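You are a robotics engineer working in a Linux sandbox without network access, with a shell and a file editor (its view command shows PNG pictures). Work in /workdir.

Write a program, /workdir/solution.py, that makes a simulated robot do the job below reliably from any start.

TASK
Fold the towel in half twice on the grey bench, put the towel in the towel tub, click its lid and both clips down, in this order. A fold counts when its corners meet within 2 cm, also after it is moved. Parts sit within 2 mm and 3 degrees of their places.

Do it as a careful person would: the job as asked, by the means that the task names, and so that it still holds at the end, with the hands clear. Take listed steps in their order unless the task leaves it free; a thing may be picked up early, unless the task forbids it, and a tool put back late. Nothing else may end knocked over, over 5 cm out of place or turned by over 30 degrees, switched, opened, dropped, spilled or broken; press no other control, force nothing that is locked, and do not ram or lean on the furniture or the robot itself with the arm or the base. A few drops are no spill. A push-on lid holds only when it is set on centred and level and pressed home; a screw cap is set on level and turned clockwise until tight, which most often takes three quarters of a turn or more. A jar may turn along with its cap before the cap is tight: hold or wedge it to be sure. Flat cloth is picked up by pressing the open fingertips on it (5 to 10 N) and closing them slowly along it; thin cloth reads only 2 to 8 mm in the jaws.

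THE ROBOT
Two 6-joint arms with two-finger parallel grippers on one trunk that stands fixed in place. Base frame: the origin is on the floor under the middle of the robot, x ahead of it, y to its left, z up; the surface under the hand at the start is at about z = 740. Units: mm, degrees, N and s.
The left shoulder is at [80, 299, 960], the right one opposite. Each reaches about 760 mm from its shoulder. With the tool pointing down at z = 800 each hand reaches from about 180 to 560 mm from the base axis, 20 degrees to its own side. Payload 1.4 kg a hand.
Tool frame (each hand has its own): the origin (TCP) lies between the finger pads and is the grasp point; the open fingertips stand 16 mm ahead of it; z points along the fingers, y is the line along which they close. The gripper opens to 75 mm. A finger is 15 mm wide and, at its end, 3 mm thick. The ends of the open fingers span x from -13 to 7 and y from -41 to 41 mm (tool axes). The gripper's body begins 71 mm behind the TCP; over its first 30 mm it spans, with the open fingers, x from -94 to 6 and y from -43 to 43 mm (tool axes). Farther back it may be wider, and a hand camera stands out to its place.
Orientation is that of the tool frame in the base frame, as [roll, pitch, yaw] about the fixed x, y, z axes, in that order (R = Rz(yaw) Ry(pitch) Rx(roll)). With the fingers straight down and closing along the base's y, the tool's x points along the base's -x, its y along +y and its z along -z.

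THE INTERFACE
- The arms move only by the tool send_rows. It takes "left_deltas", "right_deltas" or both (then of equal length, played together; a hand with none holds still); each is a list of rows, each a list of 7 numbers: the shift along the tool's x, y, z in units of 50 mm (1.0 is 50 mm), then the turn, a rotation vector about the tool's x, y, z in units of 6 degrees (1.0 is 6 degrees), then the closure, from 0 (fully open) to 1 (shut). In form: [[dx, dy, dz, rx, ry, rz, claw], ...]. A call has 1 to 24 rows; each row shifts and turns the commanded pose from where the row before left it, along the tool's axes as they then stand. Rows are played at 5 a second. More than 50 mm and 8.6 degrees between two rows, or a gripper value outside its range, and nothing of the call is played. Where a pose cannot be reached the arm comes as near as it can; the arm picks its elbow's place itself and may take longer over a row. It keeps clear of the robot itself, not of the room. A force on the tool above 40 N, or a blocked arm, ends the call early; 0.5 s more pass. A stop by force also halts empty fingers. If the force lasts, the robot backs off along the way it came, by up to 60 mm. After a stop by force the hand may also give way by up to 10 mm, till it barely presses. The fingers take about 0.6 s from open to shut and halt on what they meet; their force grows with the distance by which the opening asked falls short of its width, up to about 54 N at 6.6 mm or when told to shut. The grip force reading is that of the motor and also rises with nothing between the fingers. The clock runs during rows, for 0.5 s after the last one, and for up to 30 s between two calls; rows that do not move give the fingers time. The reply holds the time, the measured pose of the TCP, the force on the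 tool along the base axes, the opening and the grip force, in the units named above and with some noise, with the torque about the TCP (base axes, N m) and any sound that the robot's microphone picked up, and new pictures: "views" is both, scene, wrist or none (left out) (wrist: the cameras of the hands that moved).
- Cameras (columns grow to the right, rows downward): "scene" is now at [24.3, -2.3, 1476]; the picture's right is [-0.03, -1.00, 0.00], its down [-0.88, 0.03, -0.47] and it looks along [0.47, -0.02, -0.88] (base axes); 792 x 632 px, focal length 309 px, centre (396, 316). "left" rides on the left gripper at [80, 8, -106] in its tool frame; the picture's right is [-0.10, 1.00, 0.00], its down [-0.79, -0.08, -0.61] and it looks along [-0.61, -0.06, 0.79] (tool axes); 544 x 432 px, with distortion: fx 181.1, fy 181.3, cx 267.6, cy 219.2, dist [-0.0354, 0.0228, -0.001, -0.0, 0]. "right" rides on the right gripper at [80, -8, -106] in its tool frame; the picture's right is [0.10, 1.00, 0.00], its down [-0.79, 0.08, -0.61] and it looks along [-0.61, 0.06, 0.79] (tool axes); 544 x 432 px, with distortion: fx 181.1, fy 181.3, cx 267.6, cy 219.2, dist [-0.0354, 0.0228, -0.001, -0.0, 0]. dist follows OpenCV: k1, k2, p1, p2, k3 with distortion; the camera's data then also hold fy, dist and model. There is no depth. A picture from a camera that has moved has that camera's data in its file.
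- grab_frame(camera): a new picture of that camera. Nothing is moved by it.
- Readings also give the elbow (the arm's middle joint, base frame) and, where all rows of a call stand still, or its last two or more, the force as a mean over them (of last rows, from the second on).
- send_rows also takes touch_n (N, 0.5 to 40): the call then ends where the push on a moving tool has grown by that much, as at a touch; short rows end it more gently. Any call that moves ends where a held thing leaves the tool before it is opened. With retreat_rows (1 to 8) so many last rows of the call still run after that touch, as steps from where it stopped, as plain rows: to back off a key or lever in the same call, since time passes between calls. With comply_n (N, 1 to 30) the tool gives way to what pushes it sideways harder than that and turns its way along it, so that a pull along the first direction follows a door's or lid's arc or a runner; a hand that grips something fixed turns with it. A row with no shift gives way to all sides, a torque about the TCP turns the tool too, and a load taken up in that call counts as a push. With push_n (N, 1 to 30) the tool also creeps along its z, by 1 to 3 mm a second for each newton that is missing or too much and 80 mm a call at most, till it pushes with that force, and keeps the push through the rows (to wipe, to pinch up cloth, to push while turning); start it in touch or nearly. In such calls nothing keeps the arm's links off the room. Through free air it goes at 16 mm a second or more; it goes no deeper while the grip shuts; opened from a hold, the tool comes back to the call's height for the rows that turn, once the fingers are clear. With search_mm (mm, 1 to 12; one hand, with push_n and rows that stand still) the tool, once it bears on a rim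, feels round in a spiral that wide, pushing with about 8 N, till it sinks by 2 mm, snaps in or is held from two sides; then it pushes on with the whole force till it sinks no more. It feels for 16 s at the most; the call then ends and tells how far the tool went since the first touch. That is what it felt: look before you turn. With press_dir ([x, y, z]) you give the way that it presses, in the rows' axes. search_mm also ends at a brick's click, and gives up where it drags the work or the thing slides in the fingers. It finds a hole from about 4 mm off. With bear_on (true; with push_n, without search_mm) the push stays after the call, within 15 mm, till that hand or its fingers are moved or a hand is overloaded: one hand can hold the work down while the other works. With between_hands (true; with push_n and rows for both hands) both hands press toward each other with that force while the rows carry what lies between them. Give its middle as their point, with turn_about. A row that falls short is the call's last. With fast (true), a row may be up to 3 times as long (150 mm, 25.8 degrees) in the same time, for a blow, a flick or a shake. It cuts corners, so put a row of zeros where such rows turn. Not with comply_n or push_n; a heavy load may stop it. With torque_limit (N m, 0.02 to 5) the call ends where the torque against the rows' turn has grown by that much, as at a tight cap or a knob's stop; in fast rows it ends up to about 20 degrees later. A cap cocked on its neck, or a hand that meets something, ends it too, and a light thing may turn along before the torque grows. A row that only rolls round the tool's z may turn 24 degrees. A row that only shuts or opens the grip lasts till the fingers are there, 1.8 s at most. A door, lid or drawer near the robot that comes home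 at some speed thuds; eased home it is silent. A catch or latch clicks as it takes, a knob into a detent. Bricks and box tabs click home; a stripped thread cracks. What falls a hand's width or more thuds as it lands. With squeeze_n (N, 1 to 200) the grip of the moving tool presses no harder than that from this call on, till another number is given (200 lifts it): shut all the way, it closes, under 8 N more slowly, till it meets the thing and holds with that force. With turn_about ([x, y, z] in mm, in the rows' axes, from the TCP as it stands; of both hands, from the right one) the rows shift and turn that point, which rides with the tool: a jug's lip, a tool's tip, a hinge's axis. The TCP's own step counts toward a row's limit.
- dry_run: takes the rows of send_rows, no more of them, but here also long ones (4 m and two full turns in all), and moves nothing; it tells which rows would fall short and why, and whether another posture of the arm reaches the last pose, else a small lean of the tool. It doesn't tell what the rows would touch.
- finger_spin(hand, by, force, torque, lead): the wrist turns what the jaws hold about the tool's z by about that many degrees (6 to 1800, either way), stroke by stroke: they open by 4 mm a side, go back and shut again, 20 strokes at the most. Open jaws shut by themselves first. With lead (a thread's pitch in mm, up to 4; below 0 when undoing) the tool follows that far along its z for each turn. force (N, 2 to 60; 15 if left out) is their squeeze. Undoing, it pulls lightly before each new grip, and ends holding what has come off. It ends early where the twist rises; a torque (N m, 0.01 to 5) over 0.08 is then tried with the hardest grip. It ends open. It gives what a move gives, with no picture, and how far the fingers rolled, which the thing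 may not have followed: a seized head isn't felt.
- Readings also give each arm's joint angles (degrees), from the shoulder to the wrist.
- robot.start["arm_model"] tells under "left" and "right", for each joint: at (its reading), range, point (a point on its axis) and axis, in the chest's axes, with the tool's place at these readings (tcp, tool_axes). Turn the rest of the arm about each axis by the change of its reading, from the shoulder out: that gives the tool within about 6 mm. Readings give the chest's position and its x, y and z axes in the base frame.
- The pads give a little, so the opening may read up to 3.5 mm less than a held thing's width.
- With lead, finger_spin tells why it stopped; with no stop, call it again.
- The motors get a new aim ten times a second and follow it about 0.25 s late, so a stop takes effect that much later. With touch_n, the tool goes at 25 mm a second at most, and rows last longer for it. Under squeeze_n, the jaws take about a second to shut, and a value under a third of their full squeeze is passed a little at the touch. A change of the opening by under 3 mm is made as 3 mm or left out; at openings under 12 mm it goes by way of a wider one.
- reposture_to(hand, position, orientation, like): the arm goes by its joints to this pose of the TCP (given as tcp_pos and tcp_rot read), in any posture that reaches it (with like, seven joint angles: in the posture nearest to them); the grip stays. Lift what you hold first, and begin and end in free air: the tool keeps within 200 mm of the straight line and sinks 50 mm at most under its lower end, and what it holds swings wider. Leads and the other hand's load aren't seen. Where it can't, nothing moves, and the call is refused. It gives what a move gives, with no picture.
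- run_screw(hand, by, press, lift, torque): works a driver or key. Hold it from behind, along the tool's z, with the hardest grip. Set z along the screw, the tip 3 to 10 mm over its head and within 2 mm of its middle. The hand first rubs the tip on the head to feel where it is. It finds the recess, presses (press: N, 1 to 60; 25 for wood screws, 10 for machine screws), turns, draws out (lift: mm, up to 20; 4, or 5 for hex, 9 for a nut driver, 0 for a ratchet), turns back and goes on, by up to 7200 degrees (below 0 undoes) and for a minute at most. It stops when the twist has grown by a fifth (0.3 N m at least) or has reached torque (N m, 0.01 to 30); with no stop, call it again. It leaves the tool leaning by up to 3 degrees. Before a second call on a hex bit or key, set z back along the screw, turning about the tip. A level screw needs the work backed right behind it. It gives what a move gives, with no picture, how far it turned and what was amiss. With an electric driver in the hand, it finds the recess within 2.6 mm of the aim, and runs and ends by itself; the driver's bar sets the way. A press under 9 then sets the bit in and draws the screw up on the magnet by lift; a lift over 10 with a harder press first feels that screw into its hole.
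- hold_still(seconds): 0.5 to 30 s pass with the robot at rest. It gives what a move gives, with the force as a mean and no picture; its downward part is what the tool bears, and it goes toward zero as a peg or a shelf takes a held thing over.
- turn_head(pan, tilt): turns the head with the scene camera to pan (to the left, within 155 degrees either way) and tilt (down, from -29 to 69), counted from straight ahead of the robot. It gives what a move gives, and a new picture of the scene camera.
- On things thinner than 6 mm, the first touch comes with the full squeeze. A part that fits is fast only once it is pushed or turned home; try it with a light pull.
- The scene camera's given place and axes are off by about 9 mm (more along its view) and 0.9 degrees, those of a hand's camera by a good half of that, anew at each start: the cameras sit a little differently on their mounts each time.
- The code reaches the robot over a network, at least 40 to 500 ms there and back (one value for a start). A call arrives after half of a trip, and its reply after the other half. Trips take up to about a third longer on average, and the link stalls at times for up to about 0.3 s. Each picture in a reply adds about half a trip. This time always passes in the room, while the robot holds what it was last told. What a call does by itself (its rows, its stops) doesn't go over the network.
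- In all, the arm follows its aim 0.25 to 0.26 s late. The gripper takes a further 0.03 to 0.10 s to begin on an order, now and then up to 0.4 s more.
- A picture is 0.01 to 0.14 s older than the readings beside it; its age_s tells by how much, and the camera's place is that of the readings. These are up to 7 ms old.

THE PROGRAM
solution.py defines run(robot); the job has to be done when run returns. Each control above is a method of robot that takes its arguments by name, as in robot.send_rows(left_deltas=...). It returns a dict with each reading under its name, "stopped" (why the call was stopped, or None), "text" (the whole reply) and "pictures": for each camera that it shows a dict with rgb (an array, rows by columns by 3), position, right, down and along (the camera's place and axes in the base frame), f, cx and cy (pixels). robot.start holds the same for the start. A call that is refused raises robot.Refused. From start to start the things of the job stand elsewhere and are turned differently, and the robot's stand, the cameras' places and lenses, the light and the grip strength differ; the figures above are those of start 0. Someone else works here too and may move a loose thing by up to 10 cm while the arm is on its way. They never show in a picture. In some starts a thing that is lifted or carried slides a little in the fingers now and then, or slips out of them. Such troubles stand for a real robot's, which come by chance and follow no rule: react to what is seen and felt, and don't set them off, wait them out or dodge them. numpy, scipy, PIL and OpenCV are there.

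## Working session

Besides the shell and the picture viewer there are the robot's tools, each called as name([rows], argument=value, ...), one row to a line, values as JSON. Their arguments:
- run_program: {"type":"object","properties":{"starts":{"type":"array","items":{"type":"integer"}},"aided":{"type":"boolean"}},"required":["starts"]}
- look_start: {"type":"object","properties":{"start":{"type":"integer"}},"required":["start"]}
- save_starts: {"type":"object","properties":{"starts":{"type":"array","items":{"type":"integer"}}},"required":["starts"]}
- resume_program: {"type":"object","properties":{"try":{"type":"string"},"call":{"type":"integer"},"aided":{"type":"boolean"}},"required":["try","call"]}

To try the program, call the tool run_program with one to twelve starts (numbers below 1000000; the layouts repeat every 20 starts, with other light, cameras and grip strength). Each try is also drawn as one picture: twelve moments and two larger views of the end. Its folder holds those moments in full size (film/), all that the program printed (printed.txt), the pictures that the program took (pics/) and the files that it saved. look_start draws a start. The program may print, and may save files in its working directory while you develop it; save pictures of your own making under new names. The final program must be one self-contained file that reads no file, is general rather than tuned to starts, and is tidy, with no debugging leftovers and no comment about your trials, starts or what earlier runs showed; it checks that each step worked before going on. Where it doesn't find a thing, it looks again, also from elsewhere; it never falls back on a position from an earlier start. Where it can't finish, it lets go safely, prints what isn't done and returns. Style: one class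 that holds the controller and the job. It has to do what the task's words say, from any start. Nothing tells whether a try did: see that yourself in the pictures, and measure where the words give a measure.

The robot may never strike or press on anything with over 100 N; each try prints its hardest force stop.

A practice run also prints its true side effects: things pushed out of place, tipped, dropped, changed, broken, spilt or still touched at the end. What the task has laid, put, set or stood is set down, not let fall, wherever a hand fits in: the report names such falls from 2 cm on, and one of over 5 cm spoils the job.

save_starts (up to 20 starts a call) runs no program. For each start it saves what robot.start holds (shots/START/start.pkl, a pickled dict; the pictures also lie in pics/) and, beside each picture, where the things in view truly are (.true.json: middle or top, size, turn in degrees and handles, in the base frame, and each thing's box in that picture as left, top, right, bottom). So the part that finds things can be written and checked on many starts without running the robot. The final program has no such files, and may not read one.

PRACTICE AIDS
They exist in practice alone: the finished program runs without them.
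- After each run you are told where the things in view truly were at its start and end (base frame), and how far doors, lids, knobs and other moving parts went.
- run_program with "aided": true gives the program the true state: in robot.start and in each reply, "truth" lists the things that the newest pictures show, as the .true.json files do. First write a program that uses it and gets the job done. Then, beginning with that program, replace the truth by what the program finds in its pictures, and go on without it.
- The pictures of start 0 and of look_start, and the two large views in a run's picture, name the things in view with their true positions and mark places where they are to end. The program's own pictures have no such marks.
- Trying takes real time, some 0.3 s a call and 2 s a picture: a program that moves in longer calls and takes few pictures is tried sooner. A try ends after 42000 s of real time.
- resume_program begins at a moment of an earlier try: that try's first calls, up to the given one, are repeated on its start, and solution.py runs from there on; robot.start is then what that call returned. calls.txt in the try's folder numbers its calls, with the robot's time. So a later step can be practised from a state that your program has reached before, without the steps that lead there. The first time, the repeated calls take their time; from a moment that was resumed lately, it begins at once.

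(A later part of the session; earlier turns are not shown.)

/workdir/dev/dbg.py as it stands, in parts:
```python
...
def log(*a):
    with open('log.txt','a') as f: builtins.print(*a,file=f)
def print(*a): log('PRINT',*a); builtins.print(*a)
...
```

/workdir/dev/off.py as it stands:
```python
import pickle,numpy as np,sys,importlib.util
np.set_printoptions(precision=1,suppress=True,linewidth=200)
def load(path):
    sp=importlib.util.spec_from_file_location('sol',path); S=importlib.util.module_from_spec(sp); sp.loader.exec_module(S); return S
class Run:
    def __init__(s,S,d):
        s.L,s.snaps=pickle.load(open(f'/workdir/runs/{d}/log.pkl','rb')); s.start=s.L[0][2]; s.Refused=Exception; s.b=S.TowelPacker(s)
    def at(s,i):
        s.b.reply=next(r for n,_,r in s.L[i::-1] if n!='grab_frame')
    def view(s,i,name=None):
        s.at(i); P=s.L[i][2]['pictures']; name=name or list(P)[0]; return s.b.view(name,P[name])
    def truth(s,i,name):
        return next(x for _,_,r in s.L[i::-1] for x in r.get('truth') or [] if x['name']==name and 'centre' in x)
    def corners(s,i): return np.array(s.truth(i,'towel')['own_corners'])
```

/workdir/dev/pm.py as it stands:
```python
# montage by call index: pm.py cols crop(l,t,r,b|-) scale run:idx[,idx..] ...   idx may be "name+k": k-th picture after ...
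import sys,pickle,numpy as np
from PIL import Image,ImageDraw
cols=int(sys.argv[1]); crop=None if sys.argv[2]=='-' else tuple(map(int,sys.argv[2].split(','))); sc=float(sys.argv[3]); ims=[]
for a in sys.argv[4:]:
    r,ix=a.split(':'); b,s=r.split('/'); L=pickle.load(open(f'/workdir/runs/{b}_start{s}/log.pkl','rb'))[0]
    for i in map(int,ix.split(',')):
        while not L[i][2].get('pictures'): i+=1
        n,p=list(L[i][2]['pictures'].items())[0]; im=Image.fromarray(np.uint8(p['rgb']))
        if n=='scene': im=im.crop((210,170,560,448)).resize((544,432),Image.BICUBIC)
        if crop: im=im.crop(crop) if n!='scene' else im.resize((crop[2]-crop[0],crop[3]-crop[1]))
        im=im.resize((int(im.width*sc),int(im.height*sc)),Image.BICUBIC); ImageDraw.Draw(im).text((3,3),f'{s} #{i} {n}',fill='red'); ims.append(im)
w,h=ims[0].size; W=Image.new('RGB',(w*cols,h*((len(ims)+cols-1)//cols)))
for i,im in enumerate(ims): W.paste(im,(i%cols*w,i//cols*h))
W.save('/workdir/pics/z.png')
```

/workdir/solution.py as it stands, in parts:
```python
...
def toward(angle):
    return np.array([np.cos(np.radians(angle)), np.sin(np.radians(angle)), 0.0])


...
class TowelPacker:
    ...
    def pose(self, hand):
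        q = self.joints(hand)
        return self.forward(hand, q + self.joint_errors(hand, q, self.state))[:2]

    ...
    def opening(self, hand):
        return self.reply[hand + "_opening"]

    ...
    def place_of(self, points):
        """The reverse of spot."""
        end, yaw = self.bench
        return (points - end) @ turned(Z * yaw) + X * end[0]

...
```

```bash
cd /workdir/dev; cat > p2.py <<'E'
# every pinch attempt: class by hand
import sys,re,glob,numpy as np,collections
rows=[]
for d in sorted(glob.glob('/workdir/runs/0[2-9]?_start*')):
    try: txt=open(d+'/log.txt').read()
    except Exception: continue
    b=int(d.split('/')[-1][:3]); last={}; n=0; after=0
    if b<int(sys.argv[1]) or ' park ' not in txt[:40]: continue
    for l in txt.split('\n'):
        m=re.match(r'#(\d+) t\d+ r\d+ pinch +l.* r\(',l)
        if m: n+=1; after=2; call=int(m[1])
        m=re.match(r' +see_pinch \((\w+) \((\S+) (\S+) ([^)]+)\) ([^)]+)\)',l)
        if m:
            h=m[1]; u,v,notch,o=map(float,m.groups()[1:]); sd=1 if h=='left' else -1
            ln,off=(u,v+sd*{'left':4.3,'right':1.3}[h]*(b==35)) if b>=35 else (u+v,(u-v)/2)
            if after:
                after-=1
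                c='empty' if o<1.5 else 'gather' if ln<last[h][0]-43 else 'off' if abs(off)>5.5 else 'notch' if notch>14 else 'ok'
                rows.append(dict(h=h,n=n,c=c,ln0=last[h][0],off0=last[h][1],no0=last[h][2],ln=ln,off=off,notch=notch,o=o,d=d.split('/')[-1],call=call,b=b))
            last[h]=ln,off,notch
if __name__=='__main__':
  for h in('left','right'):
    for first in(1,0): print(h,first,dict(collections.Counter(r['c'] for r in rows if r['h']==h and (r['n']==1)==first and r['b']!=35)))
  for r in sorted(rows,key=lambda r:(r['h'],r['c'])):
    if r['n']==1 and r['c']!='ok' and r['b']!=35: print('{h} {c} before {ln0:.0f} {off0:.1f} {no0:.1f} after {ln:.0f} {off:.1f} {notch:.0f} o{o} {d} {call}'.format(**r))
  for h in('left','right'): print(h,'ok',np.percentile([[r[k] for k in('ln0','off0','no0','ln','off','notch')] for r in rows if r['h']==h and r['n']==1 and r['c']=='ok' and r['b']!=35],[10,50,90],axis=0).round(1).T.tolist())
E
python3 p2.py 20
```

```text
left 1 {'ok': 83, 'gather': 5, 'notch': 6, 'empty': 6, 'off': 1}
left 0 {'ok': 23, 'empty': 6, 'gather': 1, 'off': 4, 'notch': 5}
right 1 {'ok': 95, 'notch': 1, 'gather': 3, 'empty': 2}
right 0 {'ok': 32, 'gather': 1, 'empty': 3, 'notch': 3}
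left empty before 294 2.0 3.8 after 231 12.5 36 o1.4 027_start2 16
left empty before 292 0.0 4.7 after 280 11.0 4 o0.0 028_start80 17
left empty before 291 2.5 4.6 after 289 8.5 -1 o0.0 028_start96 16
left empty before 295 -1.5 2.8 after 259 0.5 16 o1.3 032_start107 15
left empty before 297 -1.5 2.3 after 289 10.5 -0 o0.0 034_start107 15
left empty before 291 -0.9 3.5 after 287 13.1 -5 o0.0 042_start168 17
left gather before 289 -2.5 5.3 after 236 -10.0 14 o2.2 020_start49 17
left gather before 292 2.0 4.3 after 237 9.5 27 o2.0 025_start68 15
left gather before 290 -1.0 5.4 after 238 2.0 20 o2.0 029_start89 17
left gather before 291 -0.5 5.6 after 239 0.5 19 o2.0 032_start111 17
left gather before 292 0.8 2.8 after 220 10.6 24 o1.8 042_start172 17
left notch before 290 -2.0 5.6 after 249 3.5 19 o1.8 025_start69 15
left notch before 281 -0.5 -3.3 after 254 3.0 26 o1.8 032_start117 18
left notch before 292 2.0 4.3 after 263 -0.5 24 o1.8 034_start132 16
left notch before 287 0.2 3.8 after 251 -1.7 20 o2.0 042_start163 18
left notch before 292 0.2 2.8 after 256 -1.3 24 o1.8 042_start171 19
left notch before 288 -1.2 -4.0 after 249 -3.6 23 o1.9 042_start177 17
left off before 292 2.0 4.6 after 265 13.5 9 o6.2 027_start4 15
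right empty before 297 -0.5 3.6 after 277 -11.5 15 o0.0 034_start123 18
right empty before 297 0.5 2.6 after 265 -18.4 8 o1.2 042_start171 19
right gather before 297 2.5 4.4 after 243 10.5 12 o2.0 029_start92 17
right gather before 296 2.0 3.4 after 245 7.5 11 o2.0 034_start132 16
right gather before 282 0.4 1.0 after 228 -6.9 29 o1.8 042_start166 21
right notch before 297 1.5 3.1 after 255 2.5 32 o1.8 025_start72 18
left ok [[289.2, 293.0, 294.0], [-1.5, 0.5, 2.0], [3.5, 4.4, 5.4], [255.0, 257.0, 261.0], [-0.5, 0.5, 2.0], [4.3, 7.8, 10.3]]
right ok [[295.0, 296.0, 297.0], [-0.4, 1.0, 2.0], [2.4, 3.3, 4.1], [260.4, 263.0, 266.0], [-0.3, 1.0, 2.0], [4.1, 5.6, 7.1]]
```

```bash
cd /workdir/dev; grep -vE "refine|see_pinch" ../runs/042_start166/log.txt | sed -n 1,62p | cut -c1-170 | grep -vE "hover|l\(.* 11[0-9]\)"; python3 pm.py 4 - 0.7 042/166:5,11,20,23,27,33,39,45
```

```text
#1 t5 r13 park  l(260 563 241) e3 o74.9 r(260 -561 241) e2 o74.9 | d 280 295 353 351 x456 c0(247 -332 743) c3(243 21.0 741) top 764 tub(614 160 769 168 0) lid(332 173 750
    see_side (left 290)
    see_side (right 279)
    find_bench_end ((392 -352 740) -0.50)
#6 t18 r56 drag_towel  l(362 117 109) e2 o38.2 r(507 -225 74) e3 o74.9 | 
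#7 t22 r90 drag_towel  r(540 -225 25.5) e6 o74.9 | d 295 296 352 358 x463 c0(272 -340 743) c3(258 12.0 741) top 746
#8 t24 r95 drag_towel  r(395 -293 71) e3 o74.9 | 
    see_side (left 293)
    see_side (right 294)
#12 t32 r133 press  l(409 -23.9 1.0) e4 o38.2 r(423 -296 2.9) e3 o39.2 | 
    see_side (left 293)
    see_side (right 286)
#15 t36 r187 press  l(414 -23.7 1.5) e4 o38.2 r(421 -297 2.8) e3 o38.9 | d 295 296 352 358 x463 c0(272 -340 743) c3(258 12.0 741) top 745
    see_side (left 295)
    see_side (right 286)
#18 t40 r245 press  l(409 -19.4 1.2) e2 o38.2 r(418 -298 3.0) e2 o38.9 | d 296 296 352 358 x464 c0(271 -340 743) c3(258 12.0 741) top 745
    see_side (left 294)
    see_side (right 282)
#21 t45 r328 pinch  l(411 -20.6 1.4) e1 o1.8 r(417 -298 2.9) e2 o1.8 | d 227 260 357 358 x433 c0(307 -346 743) c3(276 10.0 741) top 762
    see_side (left 257)
    see_side (right 228)
#24 t53 r428 release  l(410 -19.3 48) e4 o55.1 r(416 -301 51) e2 o54.4 | d 280 290 353 353 x454 c0(276 -340 744) c3(265 13.0 741) top 752
    see_side (left 288)
    see_side (right 281)
#28 t60 r454 drag_towel  l(380 114 109) e2 o39.2 r(533 -229 74) e4 o72.4 | 
#29 t64 r493 drag_towel  r(564 -229 26.5) e5 o72.4 | d 290 289 353 357 x459 c0(309 -347 744) c3(289 6.0 741) top 751
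#30 t66 r498 drag_towel  r(418 -301 71) e3 o72.4 | 
    see_side (left 287)
    see_side (right 292)
#34 t75 r544 press  l(441 -27.3 2.0) e2 o39.2 r(458 -299 3.8) e4 o38.5 | 
    see_side (left 286)
    see_side (right 280)
#37 t78 r595 press  l(437 -24.2 1.6) e3 o39.2 r(455 -301 3.6) e3 o38.9 | 
    see_side (left 286)
    see_side (right 281)
#40 t82 r638 press  l(440 -28.0 1.7) e2 o39.2 r(453 -302 3.8) e4 o38.9 | 
    see_side (left 286)
    see_side (right 278)
#43 t86 r682 press  l(437 -23.4 1.9) e3 o39.2 r(452 -302 3.8) e4 o38.9 | 
    see_side (left 287)
    see_side (right 276)
   >> 46 ['stopped in row 11 (right hand): the held thing left the tool']
#47 t94 r781 pinch  l(440 -25.9 1.7) e2 o1.8 r(456 -301 3.6) e6 o1.4 | d 237 258 359 358 x436 c0(335 -354 743) c3(306 4.0 741) top 757
    see_side (left 254)
    see_side (right 238)
#50 t98 r845 release  l(436 -22.9 45) e8 o54.7 r(446 -305 46) e7 o55.4 | d 249 293 358 357 x451 c0(330 -356 743) c3(295 1.0 741) top 758
    see_side (left 290)
    see_side (right 252)
#54 t105 r867 drag_towel  l(408 112 106) e5 o38.9 r(354 -246 67) e5 o74.9 | 
#55 t109 r914 drag_towel  r(300 -247 28.7) e6 o74.9 | d 285 293 357 352 x457 c0(269 -359 743) c3(251 -2.0 741) top 751
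#56 t111 r919 drag_towel  r(456 -311 68) e4 o74.9 | 
    see_side (left 288)
    see_side (right 285)
#60 t121 r951 drag_towel  l(417 108 105) e6 o38.9 r(527 -238 67) e5 o74.9 | 
#61 t125 r985 drag_towel  r(551 -238 19.5) e14 o74.9 | d 283 292 354 356 x459 c0(309 -365 742) c3(278 -12.0 741) top 750
#62 t127 r989 drag_towel  r(414 -314 67) e5 o74.9 | 
```

View /workdir/pics/z.png

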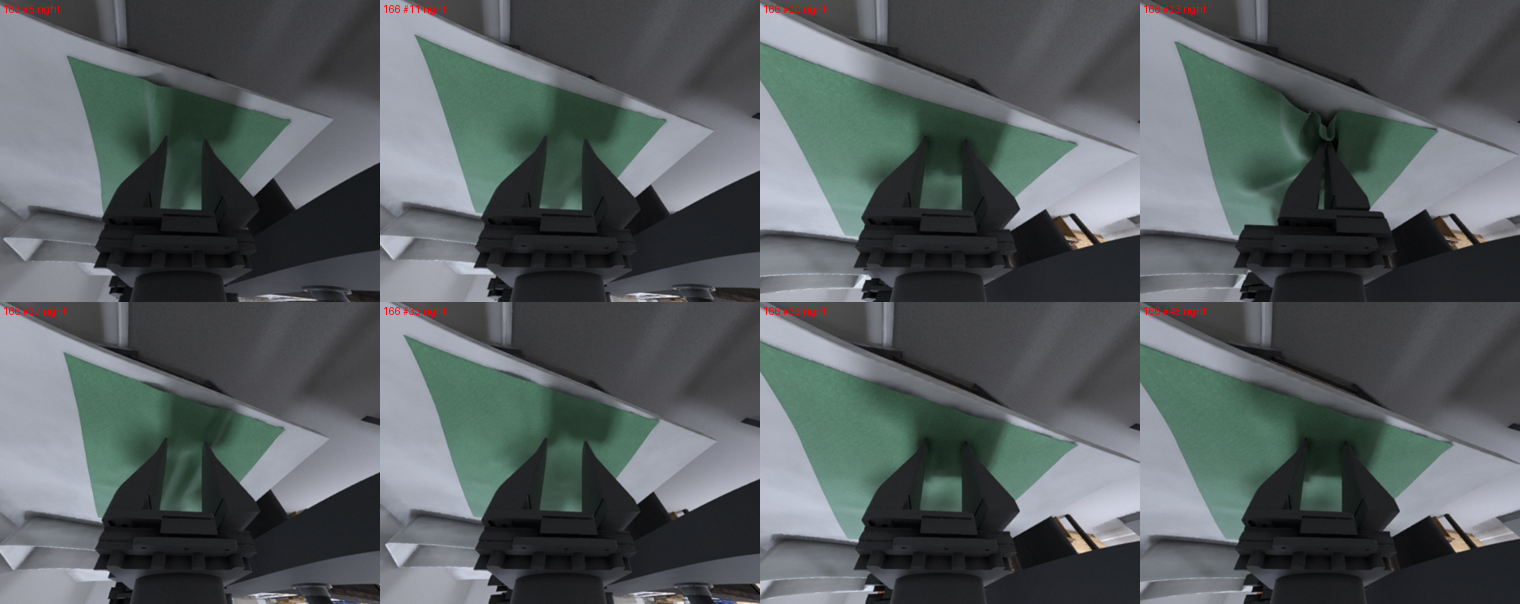

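```bash
cd /workdir/dev; for f in n4 n5 n6 n7 n8 n9; do head -1 $f.py; done; cat n4.py; python3 n4.py 042; for s in 169 178; do awk '/first_fold/{f=1} f' ../runs/042_start$s/log.txt | grep -vE "refine|park|take_tub|fetch" | sed -n 3,42p | cut -c1-135 | sed 's/ t[0-9]* r[0-9]*//; s/| d [0-9 ]*x[0-9]*//'; done
```

```text
# error budget of the second fold
# first fold offsets against what the pinch check saw
import sys,re,glob,pickle,numpy as np
import sys,re,glob,pickle,numpy as np
import sys,re,glob,pickle,numpy as np,os
import pickle,numpy as np,cv2
# error budget of the second fold
import sys,re,glob,pickle,numpy as np
from off import *
S=load('/workdir/solution.py')
print('start lie gripz | bench err | depth seen, true (c0 c1), held | left end seen - true mean, moved | hand-goal | flap laid, freed | out')
for b in sys.argv[1:]:
  for d in sorted(glob.glob(f'/workdir/runs/{b}_start*'),key=lambda d:int(d.split('start')[1])):
    s=int(d.split('start')[1]); R=Run(S,d.split('/')[-1]); L=R.L; txt=open(d+'/log.txt').read(); B=R.b
    def I(n): return [int(m) for m in re.findall(r'#(\d+) t\d+ r\d+ %s '%n,txt)]
    if not I('second_fold'): print(s,'-'); continue
    def at(i):
        B.__dict__.update(pickle.loads(R.snaps[i])); R.at(i); return B.place_of(B.pose('right')[0]),B.place_of(R.corners(i))
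    k=I('second_fold'); along=s%20 in(5,6,7,8,11,13,14,15)
    h,c=at(k[0]-2); turn=B.hems[1]; l=S.toward(turn+90)
    depth=(h-B.hems[0])@l
    bt=next(x for x in L[0][2]['truth'] if 'bench' in x['name']) if any('bench' in x['name'] for x in L[0][2]['truth']) else None
    be=B.spot(400,0)[1]-((bt.get('top') or bt.get('centre'))[1]-655) if bt else np.nan
    o='%4d %s %4.1f | %4.1f | %4.1f, %4.1f %4.1f'%(s,'xa'[along],h[2],be,depth,(h-c[0])@l,(h-c[1])@l)
    h,c=at(k[0]); m=re.search(r'second_fold .*\n +box \(\((\S+) (\S+) \S+\) (\S+) \((\S+) ([^)]+)\)',txt); mx,my,t,w,ln=map(float,m.groups())
    l=S.toward(t+90); end=np.array([mx,my,0])@l+ln/2; e0=(c[2]+c[3])@l/2
    h1,c1=at(k[1]); aim=B.place_of(B.aim['right']['p']); h2,c2=at(k[2])
    o+=' | %4.1f, %4.1f %4.1f | %4.1f z%4.1f | %4.1f %4.1f, %4.1f %4.1f | %4.1f  turn %.1f %.1f'%(end-e0,(c1[2]+c1[3])@l/2-e0,(c2[2]+c2[3])@l/2-e0,(h1-aim)@l,h1[2],(c1[0]-h1)@l,(c1[1]-h1)@l,(c2[0]-h1)@l,(c2[1]-h1)@l,(c2[0]+c2[1]-c2[2]-c2[3])@l/2,turn,t)
    print(o)
start lie gripz | bench err | depth seen, true (c0 c1), held | left end seen - true mean, moved | hand-goal | flap laid, freed | out
 160 x  7.0 |  2.6 | 16.8, 11.0 13.0 | -1.5,  0.0  5.0 | -0.2 z13.2 | 23.0 19.0, 26.0 23.0 | -3.0  turn -0.5 -0.1
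 161 x  5.7 |  6.1 | 16.8, 15.6 16.6 |  2.7,  4.5  4.5 | -0.6 z15.9 | 21.2 15.2, 24.2 23.2 | -0.0  turn 0.6 0.6
 163 x  8.5 |  9.6 | 16.3, 20.5 20.6 |  1.1,  1.5  0.5 | -1.5 z15.9 | 19.7  9.7, 20.8 16.8 | -2.6  turn -0.1 0.3
 165 a  6.2 | -0.8 | 15.5,  4.4  6.4 | -4.8, -1.0  3.0 | -0.7 z13.0 | 25.3 15.3, 29.2 20.2 | -3.0  turn 0.6 -0.2
 166 a  8.5 |  3.1 | 17.5, 17.7 19.5 | -2.2,  1.0  1.5 |  0.3 z14.8 | 24.3 20.4, 30.3 27.3 |  4.1  turn -1.3 -0.7
 168 a  6.3 |  0.6 | 19.5, 15.6 15.7 | -8.0,  1.4  1.9 | -0.5 z15.9 | 24.3 19.2, 27.4 24.4 | -8.6  turn 2.7 3.7
 169 x  4.0 | 12.6 | 13.9, 18.1 16.2 |  3.4,  2.5  7.5 | -0.5 z14.4 |  6.9  1.8, 10.9  8.8 | -12.5  turn -0.5 -0.9
 171 a  1.1 |  7.5 | 13.9, 20.3 20.4 |  2.1, -1.0 -1.0 | -0.7 z14.1 | 17.8  7.7, 18.9  9.8 | -1.5  turn -0.4 1.5
 172 x  3.7 | -6.9 | 16.2, -0.3  1.7 | -10.0,  1.0  2.5 | -0.3 z13.9 | 32.9 30.0, 33.9 29.9 | -1.5  turn 2.3 0.9
 175 a  3.7 | -1.5 | 13.3,  4.4  3.3 | -7.7,  0.0  4.0 | -0.6 z10.5 | 20.4 13.5, 23.4 18.4 | -9.0  turn 0.5 -0.0
177 -
 178 x  3.1 |  1.5 | 16.8, 10.7  8.8 | -7.9,  1.0  3.5 |  0.9 z15.7 | 13.4 10.3, 14.4 11.4 | -18.0  turn 0.8 0.3
#26 first_fold  l(487 59 58) e3 o29.8 r(497 -214 56) e4 o29.8  c0(318 -264 744) c3(324 92 741) top 755
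#28 see_folded  r(428 -210 108) e2 o74.9 | 
    box ((407 163 3.0) -0.53 (155 359))
    see_folded ((405 -16.7 3.0) -0.53)
#30 take_hems  r(395 -280 3.0) e1 o74.9 | 
#31 take_hems  r(394 -248 -1.2) e3 o24.0 | 
#32 take_hems  r(395 -245 4.0) e4 o2.6  c0(318 -265 746) c3(324 92 741) top 755
#33 take_hems  r(397 -243 23.3) e3 o2.6  c0(320 -264 763) c3(323 91 741) top 770
    take_hems (395 (-9.7 13.9))
#34 second_fold  r(393 -197 165) e0 o2.6  c0(318 -214 910) c3(314 -21.0 742) top 910
    box ((403 187 2.0) -0.87 (154 80))
#36 second_fold  r(386 -34 14.4) e2 o2.6  c0(318 -28.0 749) c3(315 -19.0 742) top 766
#37 second_fold  r(388 -21.9 55) e6 o29.8  c0(318 -24.0 744) c3(315 -14.0 742) top 767
#38 see_folded  r(412 -69 106) e4 o74.6 | 
    box ((401 145 6.0) -1.7 (154 183))
    see_folded ((403 228 6.0) 178)
#40 slide_folded  r(398 -97 22.1) e2 o74.6 | 
#42 slide_folded  r(399 -173 27.1) e3 o74.6  c0(464 -259 745) c3(468 -269 740) top 757
#43 see_folded  r(426 -209 110) e1 o74.6 | 
    box ((403 70 6.0) 1.0 (151 178))
    see_folded ((405 -16.0 6.0) 1.0)
#49 take_hems  r(423 -279 3.0) e1 o74.6 | 
#50 take_hems  r(422 -247 -0.89) e2 o25.6 | 
#51 take_hems  r(425 -244 6.4) e6 o4.2  c0(465 -263 748) c3(467 -269 748) top 757
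#52 take_hems  r(422 -241 22.8) e2 o4.2  c0(462 -260 765) c3(466 -266 766) top 773
    take_hems (422 (20.3 12.9))
#53 take_packet  r(419 -151 243) e5 o3.8  c0(462 -157 982) c3(466 -160 992) top 993
    take_packet (162 15.0)
#56 release  l(355 66 137) e3 o29.4  c0(463 -156 982) c3(466 -160 992) top 993
#61 lay_packet  r(410 -97 246) e1 o3.8  c0(458 -104 985) c3(461 -107 995) top 996
#65 lay_packet  r(407 11.8 20.8) e9 o3.8  c0(452 1.0 747) c3(456 17.0 750) top 788
#67 lay_packet  r(406 28.7 97) e5 o29.8  c0(463 6.0 746) c3(468 27.0 745) top 764 tub(392 -52 769 -89 0)
#70 take_handle  l(373 368 134) e4 o44.5 | 
#72 take_handle  l(372 368 23.6) e3 o15.4 | lid(385 354 750 -88 0) clips 100 100
#75 set_lid  l(392 -39 94) e3 o15.4 | lid-tub(-1.5 4.0 14.5 0.00 1) clips 100 100
#78 set_lid  l(393 -39 93) e6 o15.4 | lid-tub(-0.50 3.0 13.0 0.00 1) clips 100 100
#81 set_lid  l(395 -41 91) e8 o15.4 | lid-tub(1.0 1.0 10.5 0.00 1) clips 100 100
#82 set_lid  l(394 -40 81) e6 o15.4  c0(463 6.0 746) c3(468 28.0 745) top 764 tub(393 -52 769 -89 0) lid-t
   >> 83 ['heard: snap']
#83 set_lid  l(395 -44 80) e3 o15.4  c0(463 3.0 746) c3(468 25.0 745) top 764 tub(393 -55 769 -89 0) lid-t
#26 first_fold  l(497 99 56) e5 o30.0 r(497 -178 56) e4 o30.0  c0(333 -218 744) c3(328 139 742) top 755
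#28 see_folded  r(429 -171 108) e3 o75.1 | 
    box ((405 160 3.0) 0.84 (155 359))
    see_folded ((407 -19.5 3.0) 0.84)
#30 take_hems  r(397 -241 2.4) e1 o75.1 | 
#31 take_hems  r(396 -208 -0.69) e2 o24.1 | 
#32 take_hems  r(397 -206 3.1) e3 o3.0  c0(332 -218 747) c3(328 139 742) top 755
#33 take_hems  r(397 -203 24.0) e1 o3.0  c0(332 -215 764) c3(327 139 742) top 772
    take_hems (397 (-10.2 16.8))
#34 second_fold  r(396 -157 165) e2 o3.0  c0(326 -149 913) c3(322 26.0 742) top 914
    box ((401 184 2.0) 0.27 (154 78))
#36 second_fold  r(391 -0.04 15.7) e3 o3.0  c0(321 13.0 744) c3(323 27.0 742) top 765
#37 second_fold  r(392 13.0 62) e2 o30.0  c0(320 14.0 744) c3(323 29.0 742) top 765
#38 see_folded  r(416 -34 107) e3 o75.1 | 
    box ((402 138 6.0) -0.59 (154 185))
    see_folded ((402 220 6.0) 179)
#40 slide_folded  r(402 -64 24.1) e4 o75.1 | 
#42 slide_folded  r(399 -132 27.6) e4 o75.1  c0(484 -201 744) c3(483 -215 741) top 759
#43 see_folded  r(426 -171 112) e2 o75.1 | 
    box ((407 71 6.0) 1.8 (151 181))
    see_folded ((410 -12.8 6.0) 1.8)
#45 slide_folded  r(404 -143 23.1) e3 o75.1 | 
#46 slide_folded  r(404 -149 27.5) e3 o75.1  c0(486 -208 743) c3(484 -222 738) top 759
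#47 see_folded  r(435 -165 111) e3 o75.1 | 
    box ((412 66 6.0) 0.54 (151 179))
    see_folded ((413 -19.7 6.0) 0.54)
#53 take_hems  r(429 -240 2.7) e1 o75.1 | tub(646 410 769 -101 0)
#54 take_hems  r(430 -208 -0.49) e2 o24.1  c0(486 -208 743) c3(484 -222 739) top 759
#55 take_hems  r(431 -205 6.1) e6 o4.4  c0(486 -209 748) c3(483 -222 751) top 759
#56 take_hems  r(430 -203 23.7) e2 o4.4  c0(485 -208 764) c3(482 -220 770) top 777
    take_hems (430 (18.5 18.1))
#57 take_packet  r(430 -112 237) e5 o4.4  c0(479 -101 979) c3(477 -108 992) top 993
    take_packet (157 15.0)
#60 release  l(378 56 133) e4 o29.6  c0(479 -102 980) c3(477 -109 993) top 994 tub(405 -57 769 -90 0)
#65 lay_packet  r(422 -111 239) e3 o4.4  c0(474 -105 983) c3(471 -111 996) top 996
#69 lay_packet  r(420 -6.4 22.5) e10 o4.8  c0(469 -4.0 760) c3(465 4.0 765) top 788
#71 lay_packet  r(420 9.0 98) e2 o29.6  c0(472 2.0 747) c3(468 17.0 757) top 792
#74 take_handle  l(394 353 132) e2 o44.8 | 
#76 take_handle  l(391 353 20.4) e1 o15.5 | lid(392 349 750 -89 0) clips 100 100
#79 set_lid  l(407 -54 92) e4 o15.5 | lid-tub(0.00 4.0 21.0 0.00 1) clips 100 100
```

```bash
cd /workdir/dev; cat > m1.py <<'E'
# depth of the grip as the hanging hem shows it
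import sys,re,glob,pickle,numpy as np
from off import *
S=load('/workdir/solution.py'); A=[]
for b in sys.argv[1:]:
  for d in sorted(glob.glob(f'/workdir/runs/{b}_start*'),key=lambda d:int(d.split('start')[1])):
    s=int(d.split('start')[1]); R=Run(S,d.split('/')[-1]); L=R.L; txt=open(d+'/log.txt').read(); B=R.b
    def I(n): return [int(m) for m in re.findall(r'#(\d+) t\d+ r\d+ %s '%n,txt)]
    if len(I('second_fold'))<3: continue
    def T(i,n='towel'): return next(x for _,_,r in L[i::-1] for x in r.get('truth') or [] if x['name']==n)
    def at(i):
        B.__dict__.update(pickle.loads(R.snaps[i])); R.at(i); return B.place_of(B.pose('right')[0]),B.place_of(R.corners(i))
    k=I('second_fold'); pz=at(I('pinch')[-1])[0][2]
    h,c=at(k[0]-2); l=S.toward(B.hems[1]+90); depth=(h-B.hems[0])@l; e1=(B.hems[0]-(c[0]+c[1])/2)@l; gz=h[2]; o=B.opening('right')
    h_,c_=at(k[0]-4); push=((c[0]+c[1]-c_[0]-c_[1])/2)@l
    h,c=at(k[0]); top=T(k[0])['top_z']-740-h[2]; cz=(c[0]+c[1])[2]/2-h[2]; cy=(c[0]+c[1])[1]/2-h[1]
    m=re.search(r'second_fold .*\n +box \(\((\S+) (\S+) \S+\) (\S+) \((\S+) ([^)]+)\)',txt); mx,my,t,w,ln=map(float,m.groups())
    l=S.toward(t+90); e2=np.array([mx,my,0])@l+ln/2-(c[2]+c[3])@l/2
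    h2,c2=at(k[-1]); out=(c2[0]+c2[1]-c2[2]-c2[3])@l/2
    A.append((depth,top,cz,cy,e1+push,e2,push,gz,pz,o,out)); print(s,'seen %4.1f top %4.1f cz %4.1f cy %5.1f | e1 %5.1f e2 %5.1f push %4.1f | gz %4.1f pinchz %4.1f o %.1f | out %5.1f'%A[-1])
A=np.array(A); np.set_printoptions(precision=2,suppress=True)
for n,F in dict(top=[A[:,1]-A[:,0]],cz=[A[:,2]-A[:,0]],e=[A[:,5]-A[:,4]],both=[A[:,2]-A[:,0],A[:,5]-A[:,4]],gz=[A[:,7]],gzd=[A[:,7],A[:,0]],gzp=[A[:,7],A[:,8],A[:,0]],cy=[A[:,2]-A[:,0],A[:,5]+A[:,3]]).items():
    M=np.c_[np.ones(len(A)),np.transpose(F)]; w=np.linalg.lstsq(M,A[:,-1],rcond=None)[0]; print(n,w,'sd',(A[:,-1]-M@w).std().round(1),'of',A[:,-1].std().round(1))
E
python3 m1.py 034 042
```

```text
107 seen 17.2 top 16.6 cz 14.1 cy -21.7 | e1   2.4 e2   4.0 push -1.5 | gz  8.7 pinchz  1.7 o 3.1 | out  -5.4
118 seen 17.4 top 11.2 cz  5.7 cy -12.9 | e1  -5.6 e2   0.2 push  0.0 | gz  2.8 pinchz  1.9 o 2.8 | out  -8.7
120 seen 19.9 top 14.6 cz  9.6 cy -20.7 | e1  -4.0 e2  -1.1 push -3.9 | gz  6.9 pinchz  3.5 o 3.2 | out   2.0
122 seen 19.7 top 16.1 cz 14.6 cy -18.1 | e1   1.9 e2   7.9 push -2.6 | gz  9.7 pinchz  2.0 o 2.9 | out   2.5
125 seen 17.5 top 12.8 cz 10.3 cy   8.1 | e1 -10.2 e2  -0.7 push -1.1 | gz  3.7 pinchz  1.6 o 3.0 | out  -8.0
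126 seen 21.5 top 16.8 cz 15.3 cy  -7.8 | e1  -4.0 e2   0.6 push -2.5 | gz  9.9 pinchz  3.3 o 3.0 | out  -2.5
129 seen 16.6 top 14.9 cz 12.4 cy -26.0 | e1   5.1 e2   5.0 push -2.5 | gz  3.2 pinchz  2.1 o 2.9 | out  -5.5
132 seen 17.9 top 15.2 cz 13.7 cy   4.6 | e1 -17.4 e2 -14.4 push -6.1 | gz  3.8 pinchz  1.0 o 2.9 | out  -1.0
133 seen 16.5 top 12.2 cz -2.3 cy -28.0 | e1 -13.3 e2  -5.3 push -1.0 | gz  3.1 pinchz  1.9 o 2.9 | out  -7.6
135 seen 20.6 top 14.4 cz  8.9 cy  -3.7 | e1 -14.0 e2  -8.8 push -2.6 | gz  5.0 pinchz  2.4 o 3.0 | out -15.5
137 seen 16.6 top 13.5 cz 11.5 cy   4.9 | e1  -8.9 e2  -5.4 push -2.0 | gz  5.5 pinchz  0.7 o 3.1 | out  -4.1
160 seen 16.8 top  9.5 cz  6.0 cy  -6.7 | e1  -5.7 e2  -1.5 push -1.0 | gz  7.0 pinchz  3.4 o 3.2 | out  -3.0
161 seen 16.8 top 13.1 cz 12.6 cy  -3.7 | e1  -2.2 e2   2.7 push -1.5 | gz  5.7 pinchz  1.9 o 2.8 | out  -0.0
163 seen 16.3 top 13.3 cz 12.3 cy -14.0 | e1   0.7 e2   1.1 push -3.5 | gz  8.5 pinchz  3.1 o 3.0 | out  -2.6
165 seen 15.5 top  9.1 cz  7.6 cy   3.4 | e1 -10.7 e2  -4.8 push -0.5 | gz  6.2 pinchz  2.3 o 3.0 | out  -3.0
166 seen 17.5 top 18.2 cz 17.2 cy  -3.7 | e1  -3.8 e2  -2.2 push -4.8 | gz  8.5 pinchz  2.7 o 3.2 | out   4.1
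168 seen 19.5 top 16.6 cz 14.1 cy  -6.8 | e1  -7.9 e2  -8.0 push -4.1 | gz  6.3 pinchz  3.3 o 3.1 | out  -8.6
169 seen 13.9 top  5.3 cz  5.3 cy -15.3 | e1   2.7 e2   3.4 push -0.5 | gz  4.0 pinchz  2.6 o 2.6 | out -12.5
171 seen 13.9 top 11.6 cz  5.6 cy -15.7 | e1  -0.6 e2   2.1 push -7.0 | gz  1.1 pinchz  1.4 o 2.7 | out  -1.5
172 seen 16.2 top 11.2 cz  9.7 cy  10.9 | e1 -18.5 e2 -10.0 push -3.0 | gz  3.7 pinchz  1.6 o 3.0 | out  -1.5
175 seen 13.3 top  9.6 cz  5.1 cy -15.0 | e1 -10.0 e2  -7.7 push -0.5 | gz  3.7 pinchz  1.4 o 2.9 | out  -9.0
178 seen 16.8 top  8.5 cz  7.5 cy   6.4 | e1  -7.0 e2  -7.9 push  0.0 | gz  3.1 pinchz  3.1 o 3.0 | out -18.0
top [0.7  1.33] sd 4.6 of 5.5
cz [-0.13  0.66] sd 4.9 of 5.5
e [-6.22  0.34] sd 5.4 of 5.5
both [-1.38  0.9   0.82] sd 4.4 of 5.5
gz [-10.79   1.06] sd 4.9 of 5.5
gzd [-3.51  1.29 -0.5 ] sd 4.8 of 5.5
gzp [-3.31  1.53 -2.27 -0.29] sd 4.5 of 5.5
cy [-0.42  0.75 -0.09] sd 4.8 of 5.5
```

```bash
cd /workdir/dev; cat > m2.py <<'E'
# packet grip: readings against the depth of each layer
import sys,re,glob,pickle,numpy as np
from off import *
S=load('/workdir/solution.py'); A=[]
for b in sys.argv[1:]:
  for d in sorted(glob.glob(f'/workdir/runs/{b}_start*'),key=lambda d:int(d.split('start')[1])):
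    s=int(d.split('start')[1]); R=Run(S,d.split('/')[-1]); L=R.L; txt=open(d+'/log.txt').read(); B=R.b
    def I(n): return [int(m) for m in re.findall(r'#(\d+) t\d+ r\d+ %s '%n,txt)]
    if not I('take_packet'): continue
    def T(i,n='towel'): return next(x for _,_,r in L[i::-1] for x in r.get('truth') or [] if n in x['name'] and (n!='towel' or 'own_corners' in x))
    def at(i):
        B.__dict__.update(pickle.loads(R.snaps[i])); R.at(i); return B.place_of(B.pose('right')[0]),B.place_of(R.corners(i))
    k=I('take_packet')[0]; bt=T(k,'bench'); be=(bt.get('top') or bt.get('centre'))[1]-655
    c=R.corners(k-4); h,_=at(k-2); seen=-B.hems[0][1]; dep=h[1]+seen; o=[L[i][2]['right_opening'] for i in(k-2,k-1,k,I('lay_packet')[0])]
    h2,c2=at(k)
    print(s,'overhang seen %4.1f true'%seen,(be-c[:,1]).astype(int),'z',(c[:,2]-740).astype(int),'tip %4.1f %4.1f'%(h[1],h[2]),'o',*o,'hang',(c2[:,2]-h2[2]).round().astype(int),'top %.0f'%(T(k)['top_z']-740-h2[2]))
E
python3 m2.py 034 035 042
```

```text
Traceback (most recent call last):
  File "/workdir/dev/m2.py", line 14, in <module>
    c=R.corners(k-4); h,_=at(k-2); seen=-B.hems[0][1]; dep=h[1]+seen; o=[L[i][2]['right_opening'] for i in(k-2,k-1,k,I('lay_packet')[0])]
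                                                                         ~~~~~~~^^^^^^^^^^^^^^^^^
KeyError: 'right_opening'
```

```bash
cd /workdir/dev; sed -i "s/I('lay_packet')\[0\])\]/k)]/" m2.py; python3 m2.py 034 035 042
```

```text
107 overhang seen 18.8 true [18  7 18 14] z [ 1  7 -9 -1] tip -1.7  7.9 o 5.5 4.0 4.6 4.6 hang [20 10 10 15] top 20
118 overhang seen 19.3 true [17  3 20 15] z [ -2   7 -10  -3] tip -3.8  4.8 o 4.5 4.5 4.5 4.5 hang [17  3 17 14] top 17
120 overhang seen 17.3 true [16 15 13 10] z [ 0 13 -7  0] tip -0.7  6.5 o 5.5 4.6 4.6 4.6 hang [22 21 20 17] top 22
122 overhang seen 15.1 true [15 10 12  7] z [-1  5 -6  1] tip  0.3 10.3 o 4.9 4.7 4.7 4.7 hang [20 15 14 11] top 20
125 overhang seen 17.6 true [13  3 17 13] z [ 1  6 -7 -2] tip -4.8  5.3 o 4.8 4.8 4.8 4.8 hang [12  5 14 11] top 14
126 overhang seen 17.7 true [14  9 14 11] z [ 1  5 -6  0] tip -0.8  9.9 o 5.1 4.9 4.8 4.8 hang [17 13 17 15] top 18
129 overhang seen 15.2 true [12  0 13  8] z [ 3  9 -6  1] tip -3.1  6.0 o 4.5 4.2 4.3 4.3 hang [ 9 -1  9  6] top 9
132 overhang seen 14.6 true [ 4 -3  4 -2] z [2 8 1 2] tip -4.6  5.0 o 4.1 4.7 4.7 4.7 hang [16 10 14 10] top 16
133 overhang seen 15.7 true [ 3 -5  7  3] z [3 8 0 1] tip -2.4  7.4 o 4.7 4.3 4.3 4.3 hang [ 7  1 10  8] top 11
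135 overhang seen 16.9 true [ 8 -2 18 15] z [ 2  7 -9 -2] tip -4.0  7.2 o 5.5 5.2 5.0 5.0 hang [10  1 17 17] top 17
137 overhang seen 20.0 true [13  4 13 10] z [ 0  6 -6  0] tip -4.1  6.4 o 4.8 4.8 4.8 4.8 hang [15  6 10 10] top 15
140 overhang seen 17.7 true [16 12 12 10] z [-1  4 -6 -1] tip -3.2  9.4 o 4.4 4.7 4.7 4.7 hang [15 12  7  8] top 15
141 overhang seen 19.1 true [20 21 12  2] z [-6 -1 -6  1] tip  2.0  8.4 o 4.6 4.4 4.4 4.4 hang [25 27 16  5] top 27
144 overhang seen 19.0 true [17 15  8  4] z [-6  0 -1  1] tip -0.5  6.3 o 4.6 4.6 4.6 4.6 hang [26 23 15 11] top 27
145 overhang seen 17.1 true [19 13  9  5] z [-4  5 -5  2] tip  0.1  3.2 o 5.4 4.7 4.7 4.7 hang [28 23 16 11] top 28
148 overhang seen 16.7 true [18 13  0 -3] z [-3  3  1  1] tip -0.4  8.3 o 4.4 4.4 4.4 4.4 hang [21 18  3  1] top 21
149 overhang seen 18.5 true [19 11 14  8] z [ 0  7 -6  2] tip -3.2  7.0 o 4.8 4.6 4.6 4.6 hang [16  9  8  4] top 16
151 overhang seen 18.2 true [18 10 12  7] z [ 1  6 -6  2] tip  1.1  8.4 o 5.0 4.8 4.8 4.8 hang [23 16 16 11] top 23
155 overhang seen 16.9 true [13  2 14 13] z [ 3  9 -7  0] tip -3.3  8.2 o 4.6 4.4 4.4 4.4 hang [12  2 15 12] top 15
157 overhang seen 20.3 true [12  9 10  9] z [ 0  5 -5  0] tip -2.0  5.1 o 5.1 4.9 4.9 4.9 hang [18 15 15 13] top 18
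158 overhang seen 18.6 true [ 9  8 11  3] z [ 3  7 -5  3] tip -1.7  5.4 o 4.5 4.5 4.5 4.5 hang [10 11 11  4] top 12
160 overhang seen 18.5 true [12 10 12 12] z [ 1  7 -6 -2] tip -1.7  8.4 o 4.9 4.9 4.9 4.9 hang [14 14  8 14] top 16
161 overhang seen 15.3 true [10  9  9  8] z [ 0  4 -5 -1] tip -1.5  7.5 o 5.0 4.8 4.8 4.8 hang [15 15 12 13] top 15
163 overhang seen 20.5 true [14 11 14 13] z [-1  5 -7 -3] tip -1.8  8.8 o 4.8 4.7 4.7 4.7 hang [16 14 17 16] top 19
165 overhang seen 22.3 true [14  7 13 13] z [-1  6 -6 -2] tip -4.5  5.6 o 5.0 5.0 4.6 4.6 hang [15  9 12 14] top 15
166 overhang seen 18.3 true [19 17 12 13] z [-2  3 -7 -2] tip  0.8  8.5 o 5.0 4.7 4.7 4.7 hang [24 23 17 18] top 24
168 overhang seen 16.7 true [ 4  2 10 10] z [ 2  7 -6  1] tip -0.8  3.3 o 7.3 4.5 4.5 4.5 hang [13 11 20 19] top 20
169 overhang seen 16.0 true [ 4  2 15 14] z [ 5  7 -6  0] tip -2.8  6.4 o 4.2 4.2 3.8 3.8 hang [-1  1 10  9] top 10
171 overhang seen 21.0 true [16  9 14 13] z [ 0  6 -7 -1] tip -2.7  9.7 o 4.8 4.8 4.8 4.8 hang [17 11 11 12] top 17
172 overhang seen 16.1 true [4 1 5 3] z [3 7 1 1] tip -6.2  5.8 o 4.8 4.6 4.6 4.6 hang [12  9 11 10] top 12
175 overhang seen 20.3 true [ 9  5 14 15] z [ 4  8 -7 -2] tip -3.0  7.2 o 4.9 4.7 4.7 4.7 hang [11  8 16 17] top 17
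178 overhang seen 19.7 true [ 3  1 18 17] z [ 3  6 -9 -2] tip -1.4  6.1 o 4.4 4.4 4.4 4.4 hang [ 2  2 15 15] top 16
```

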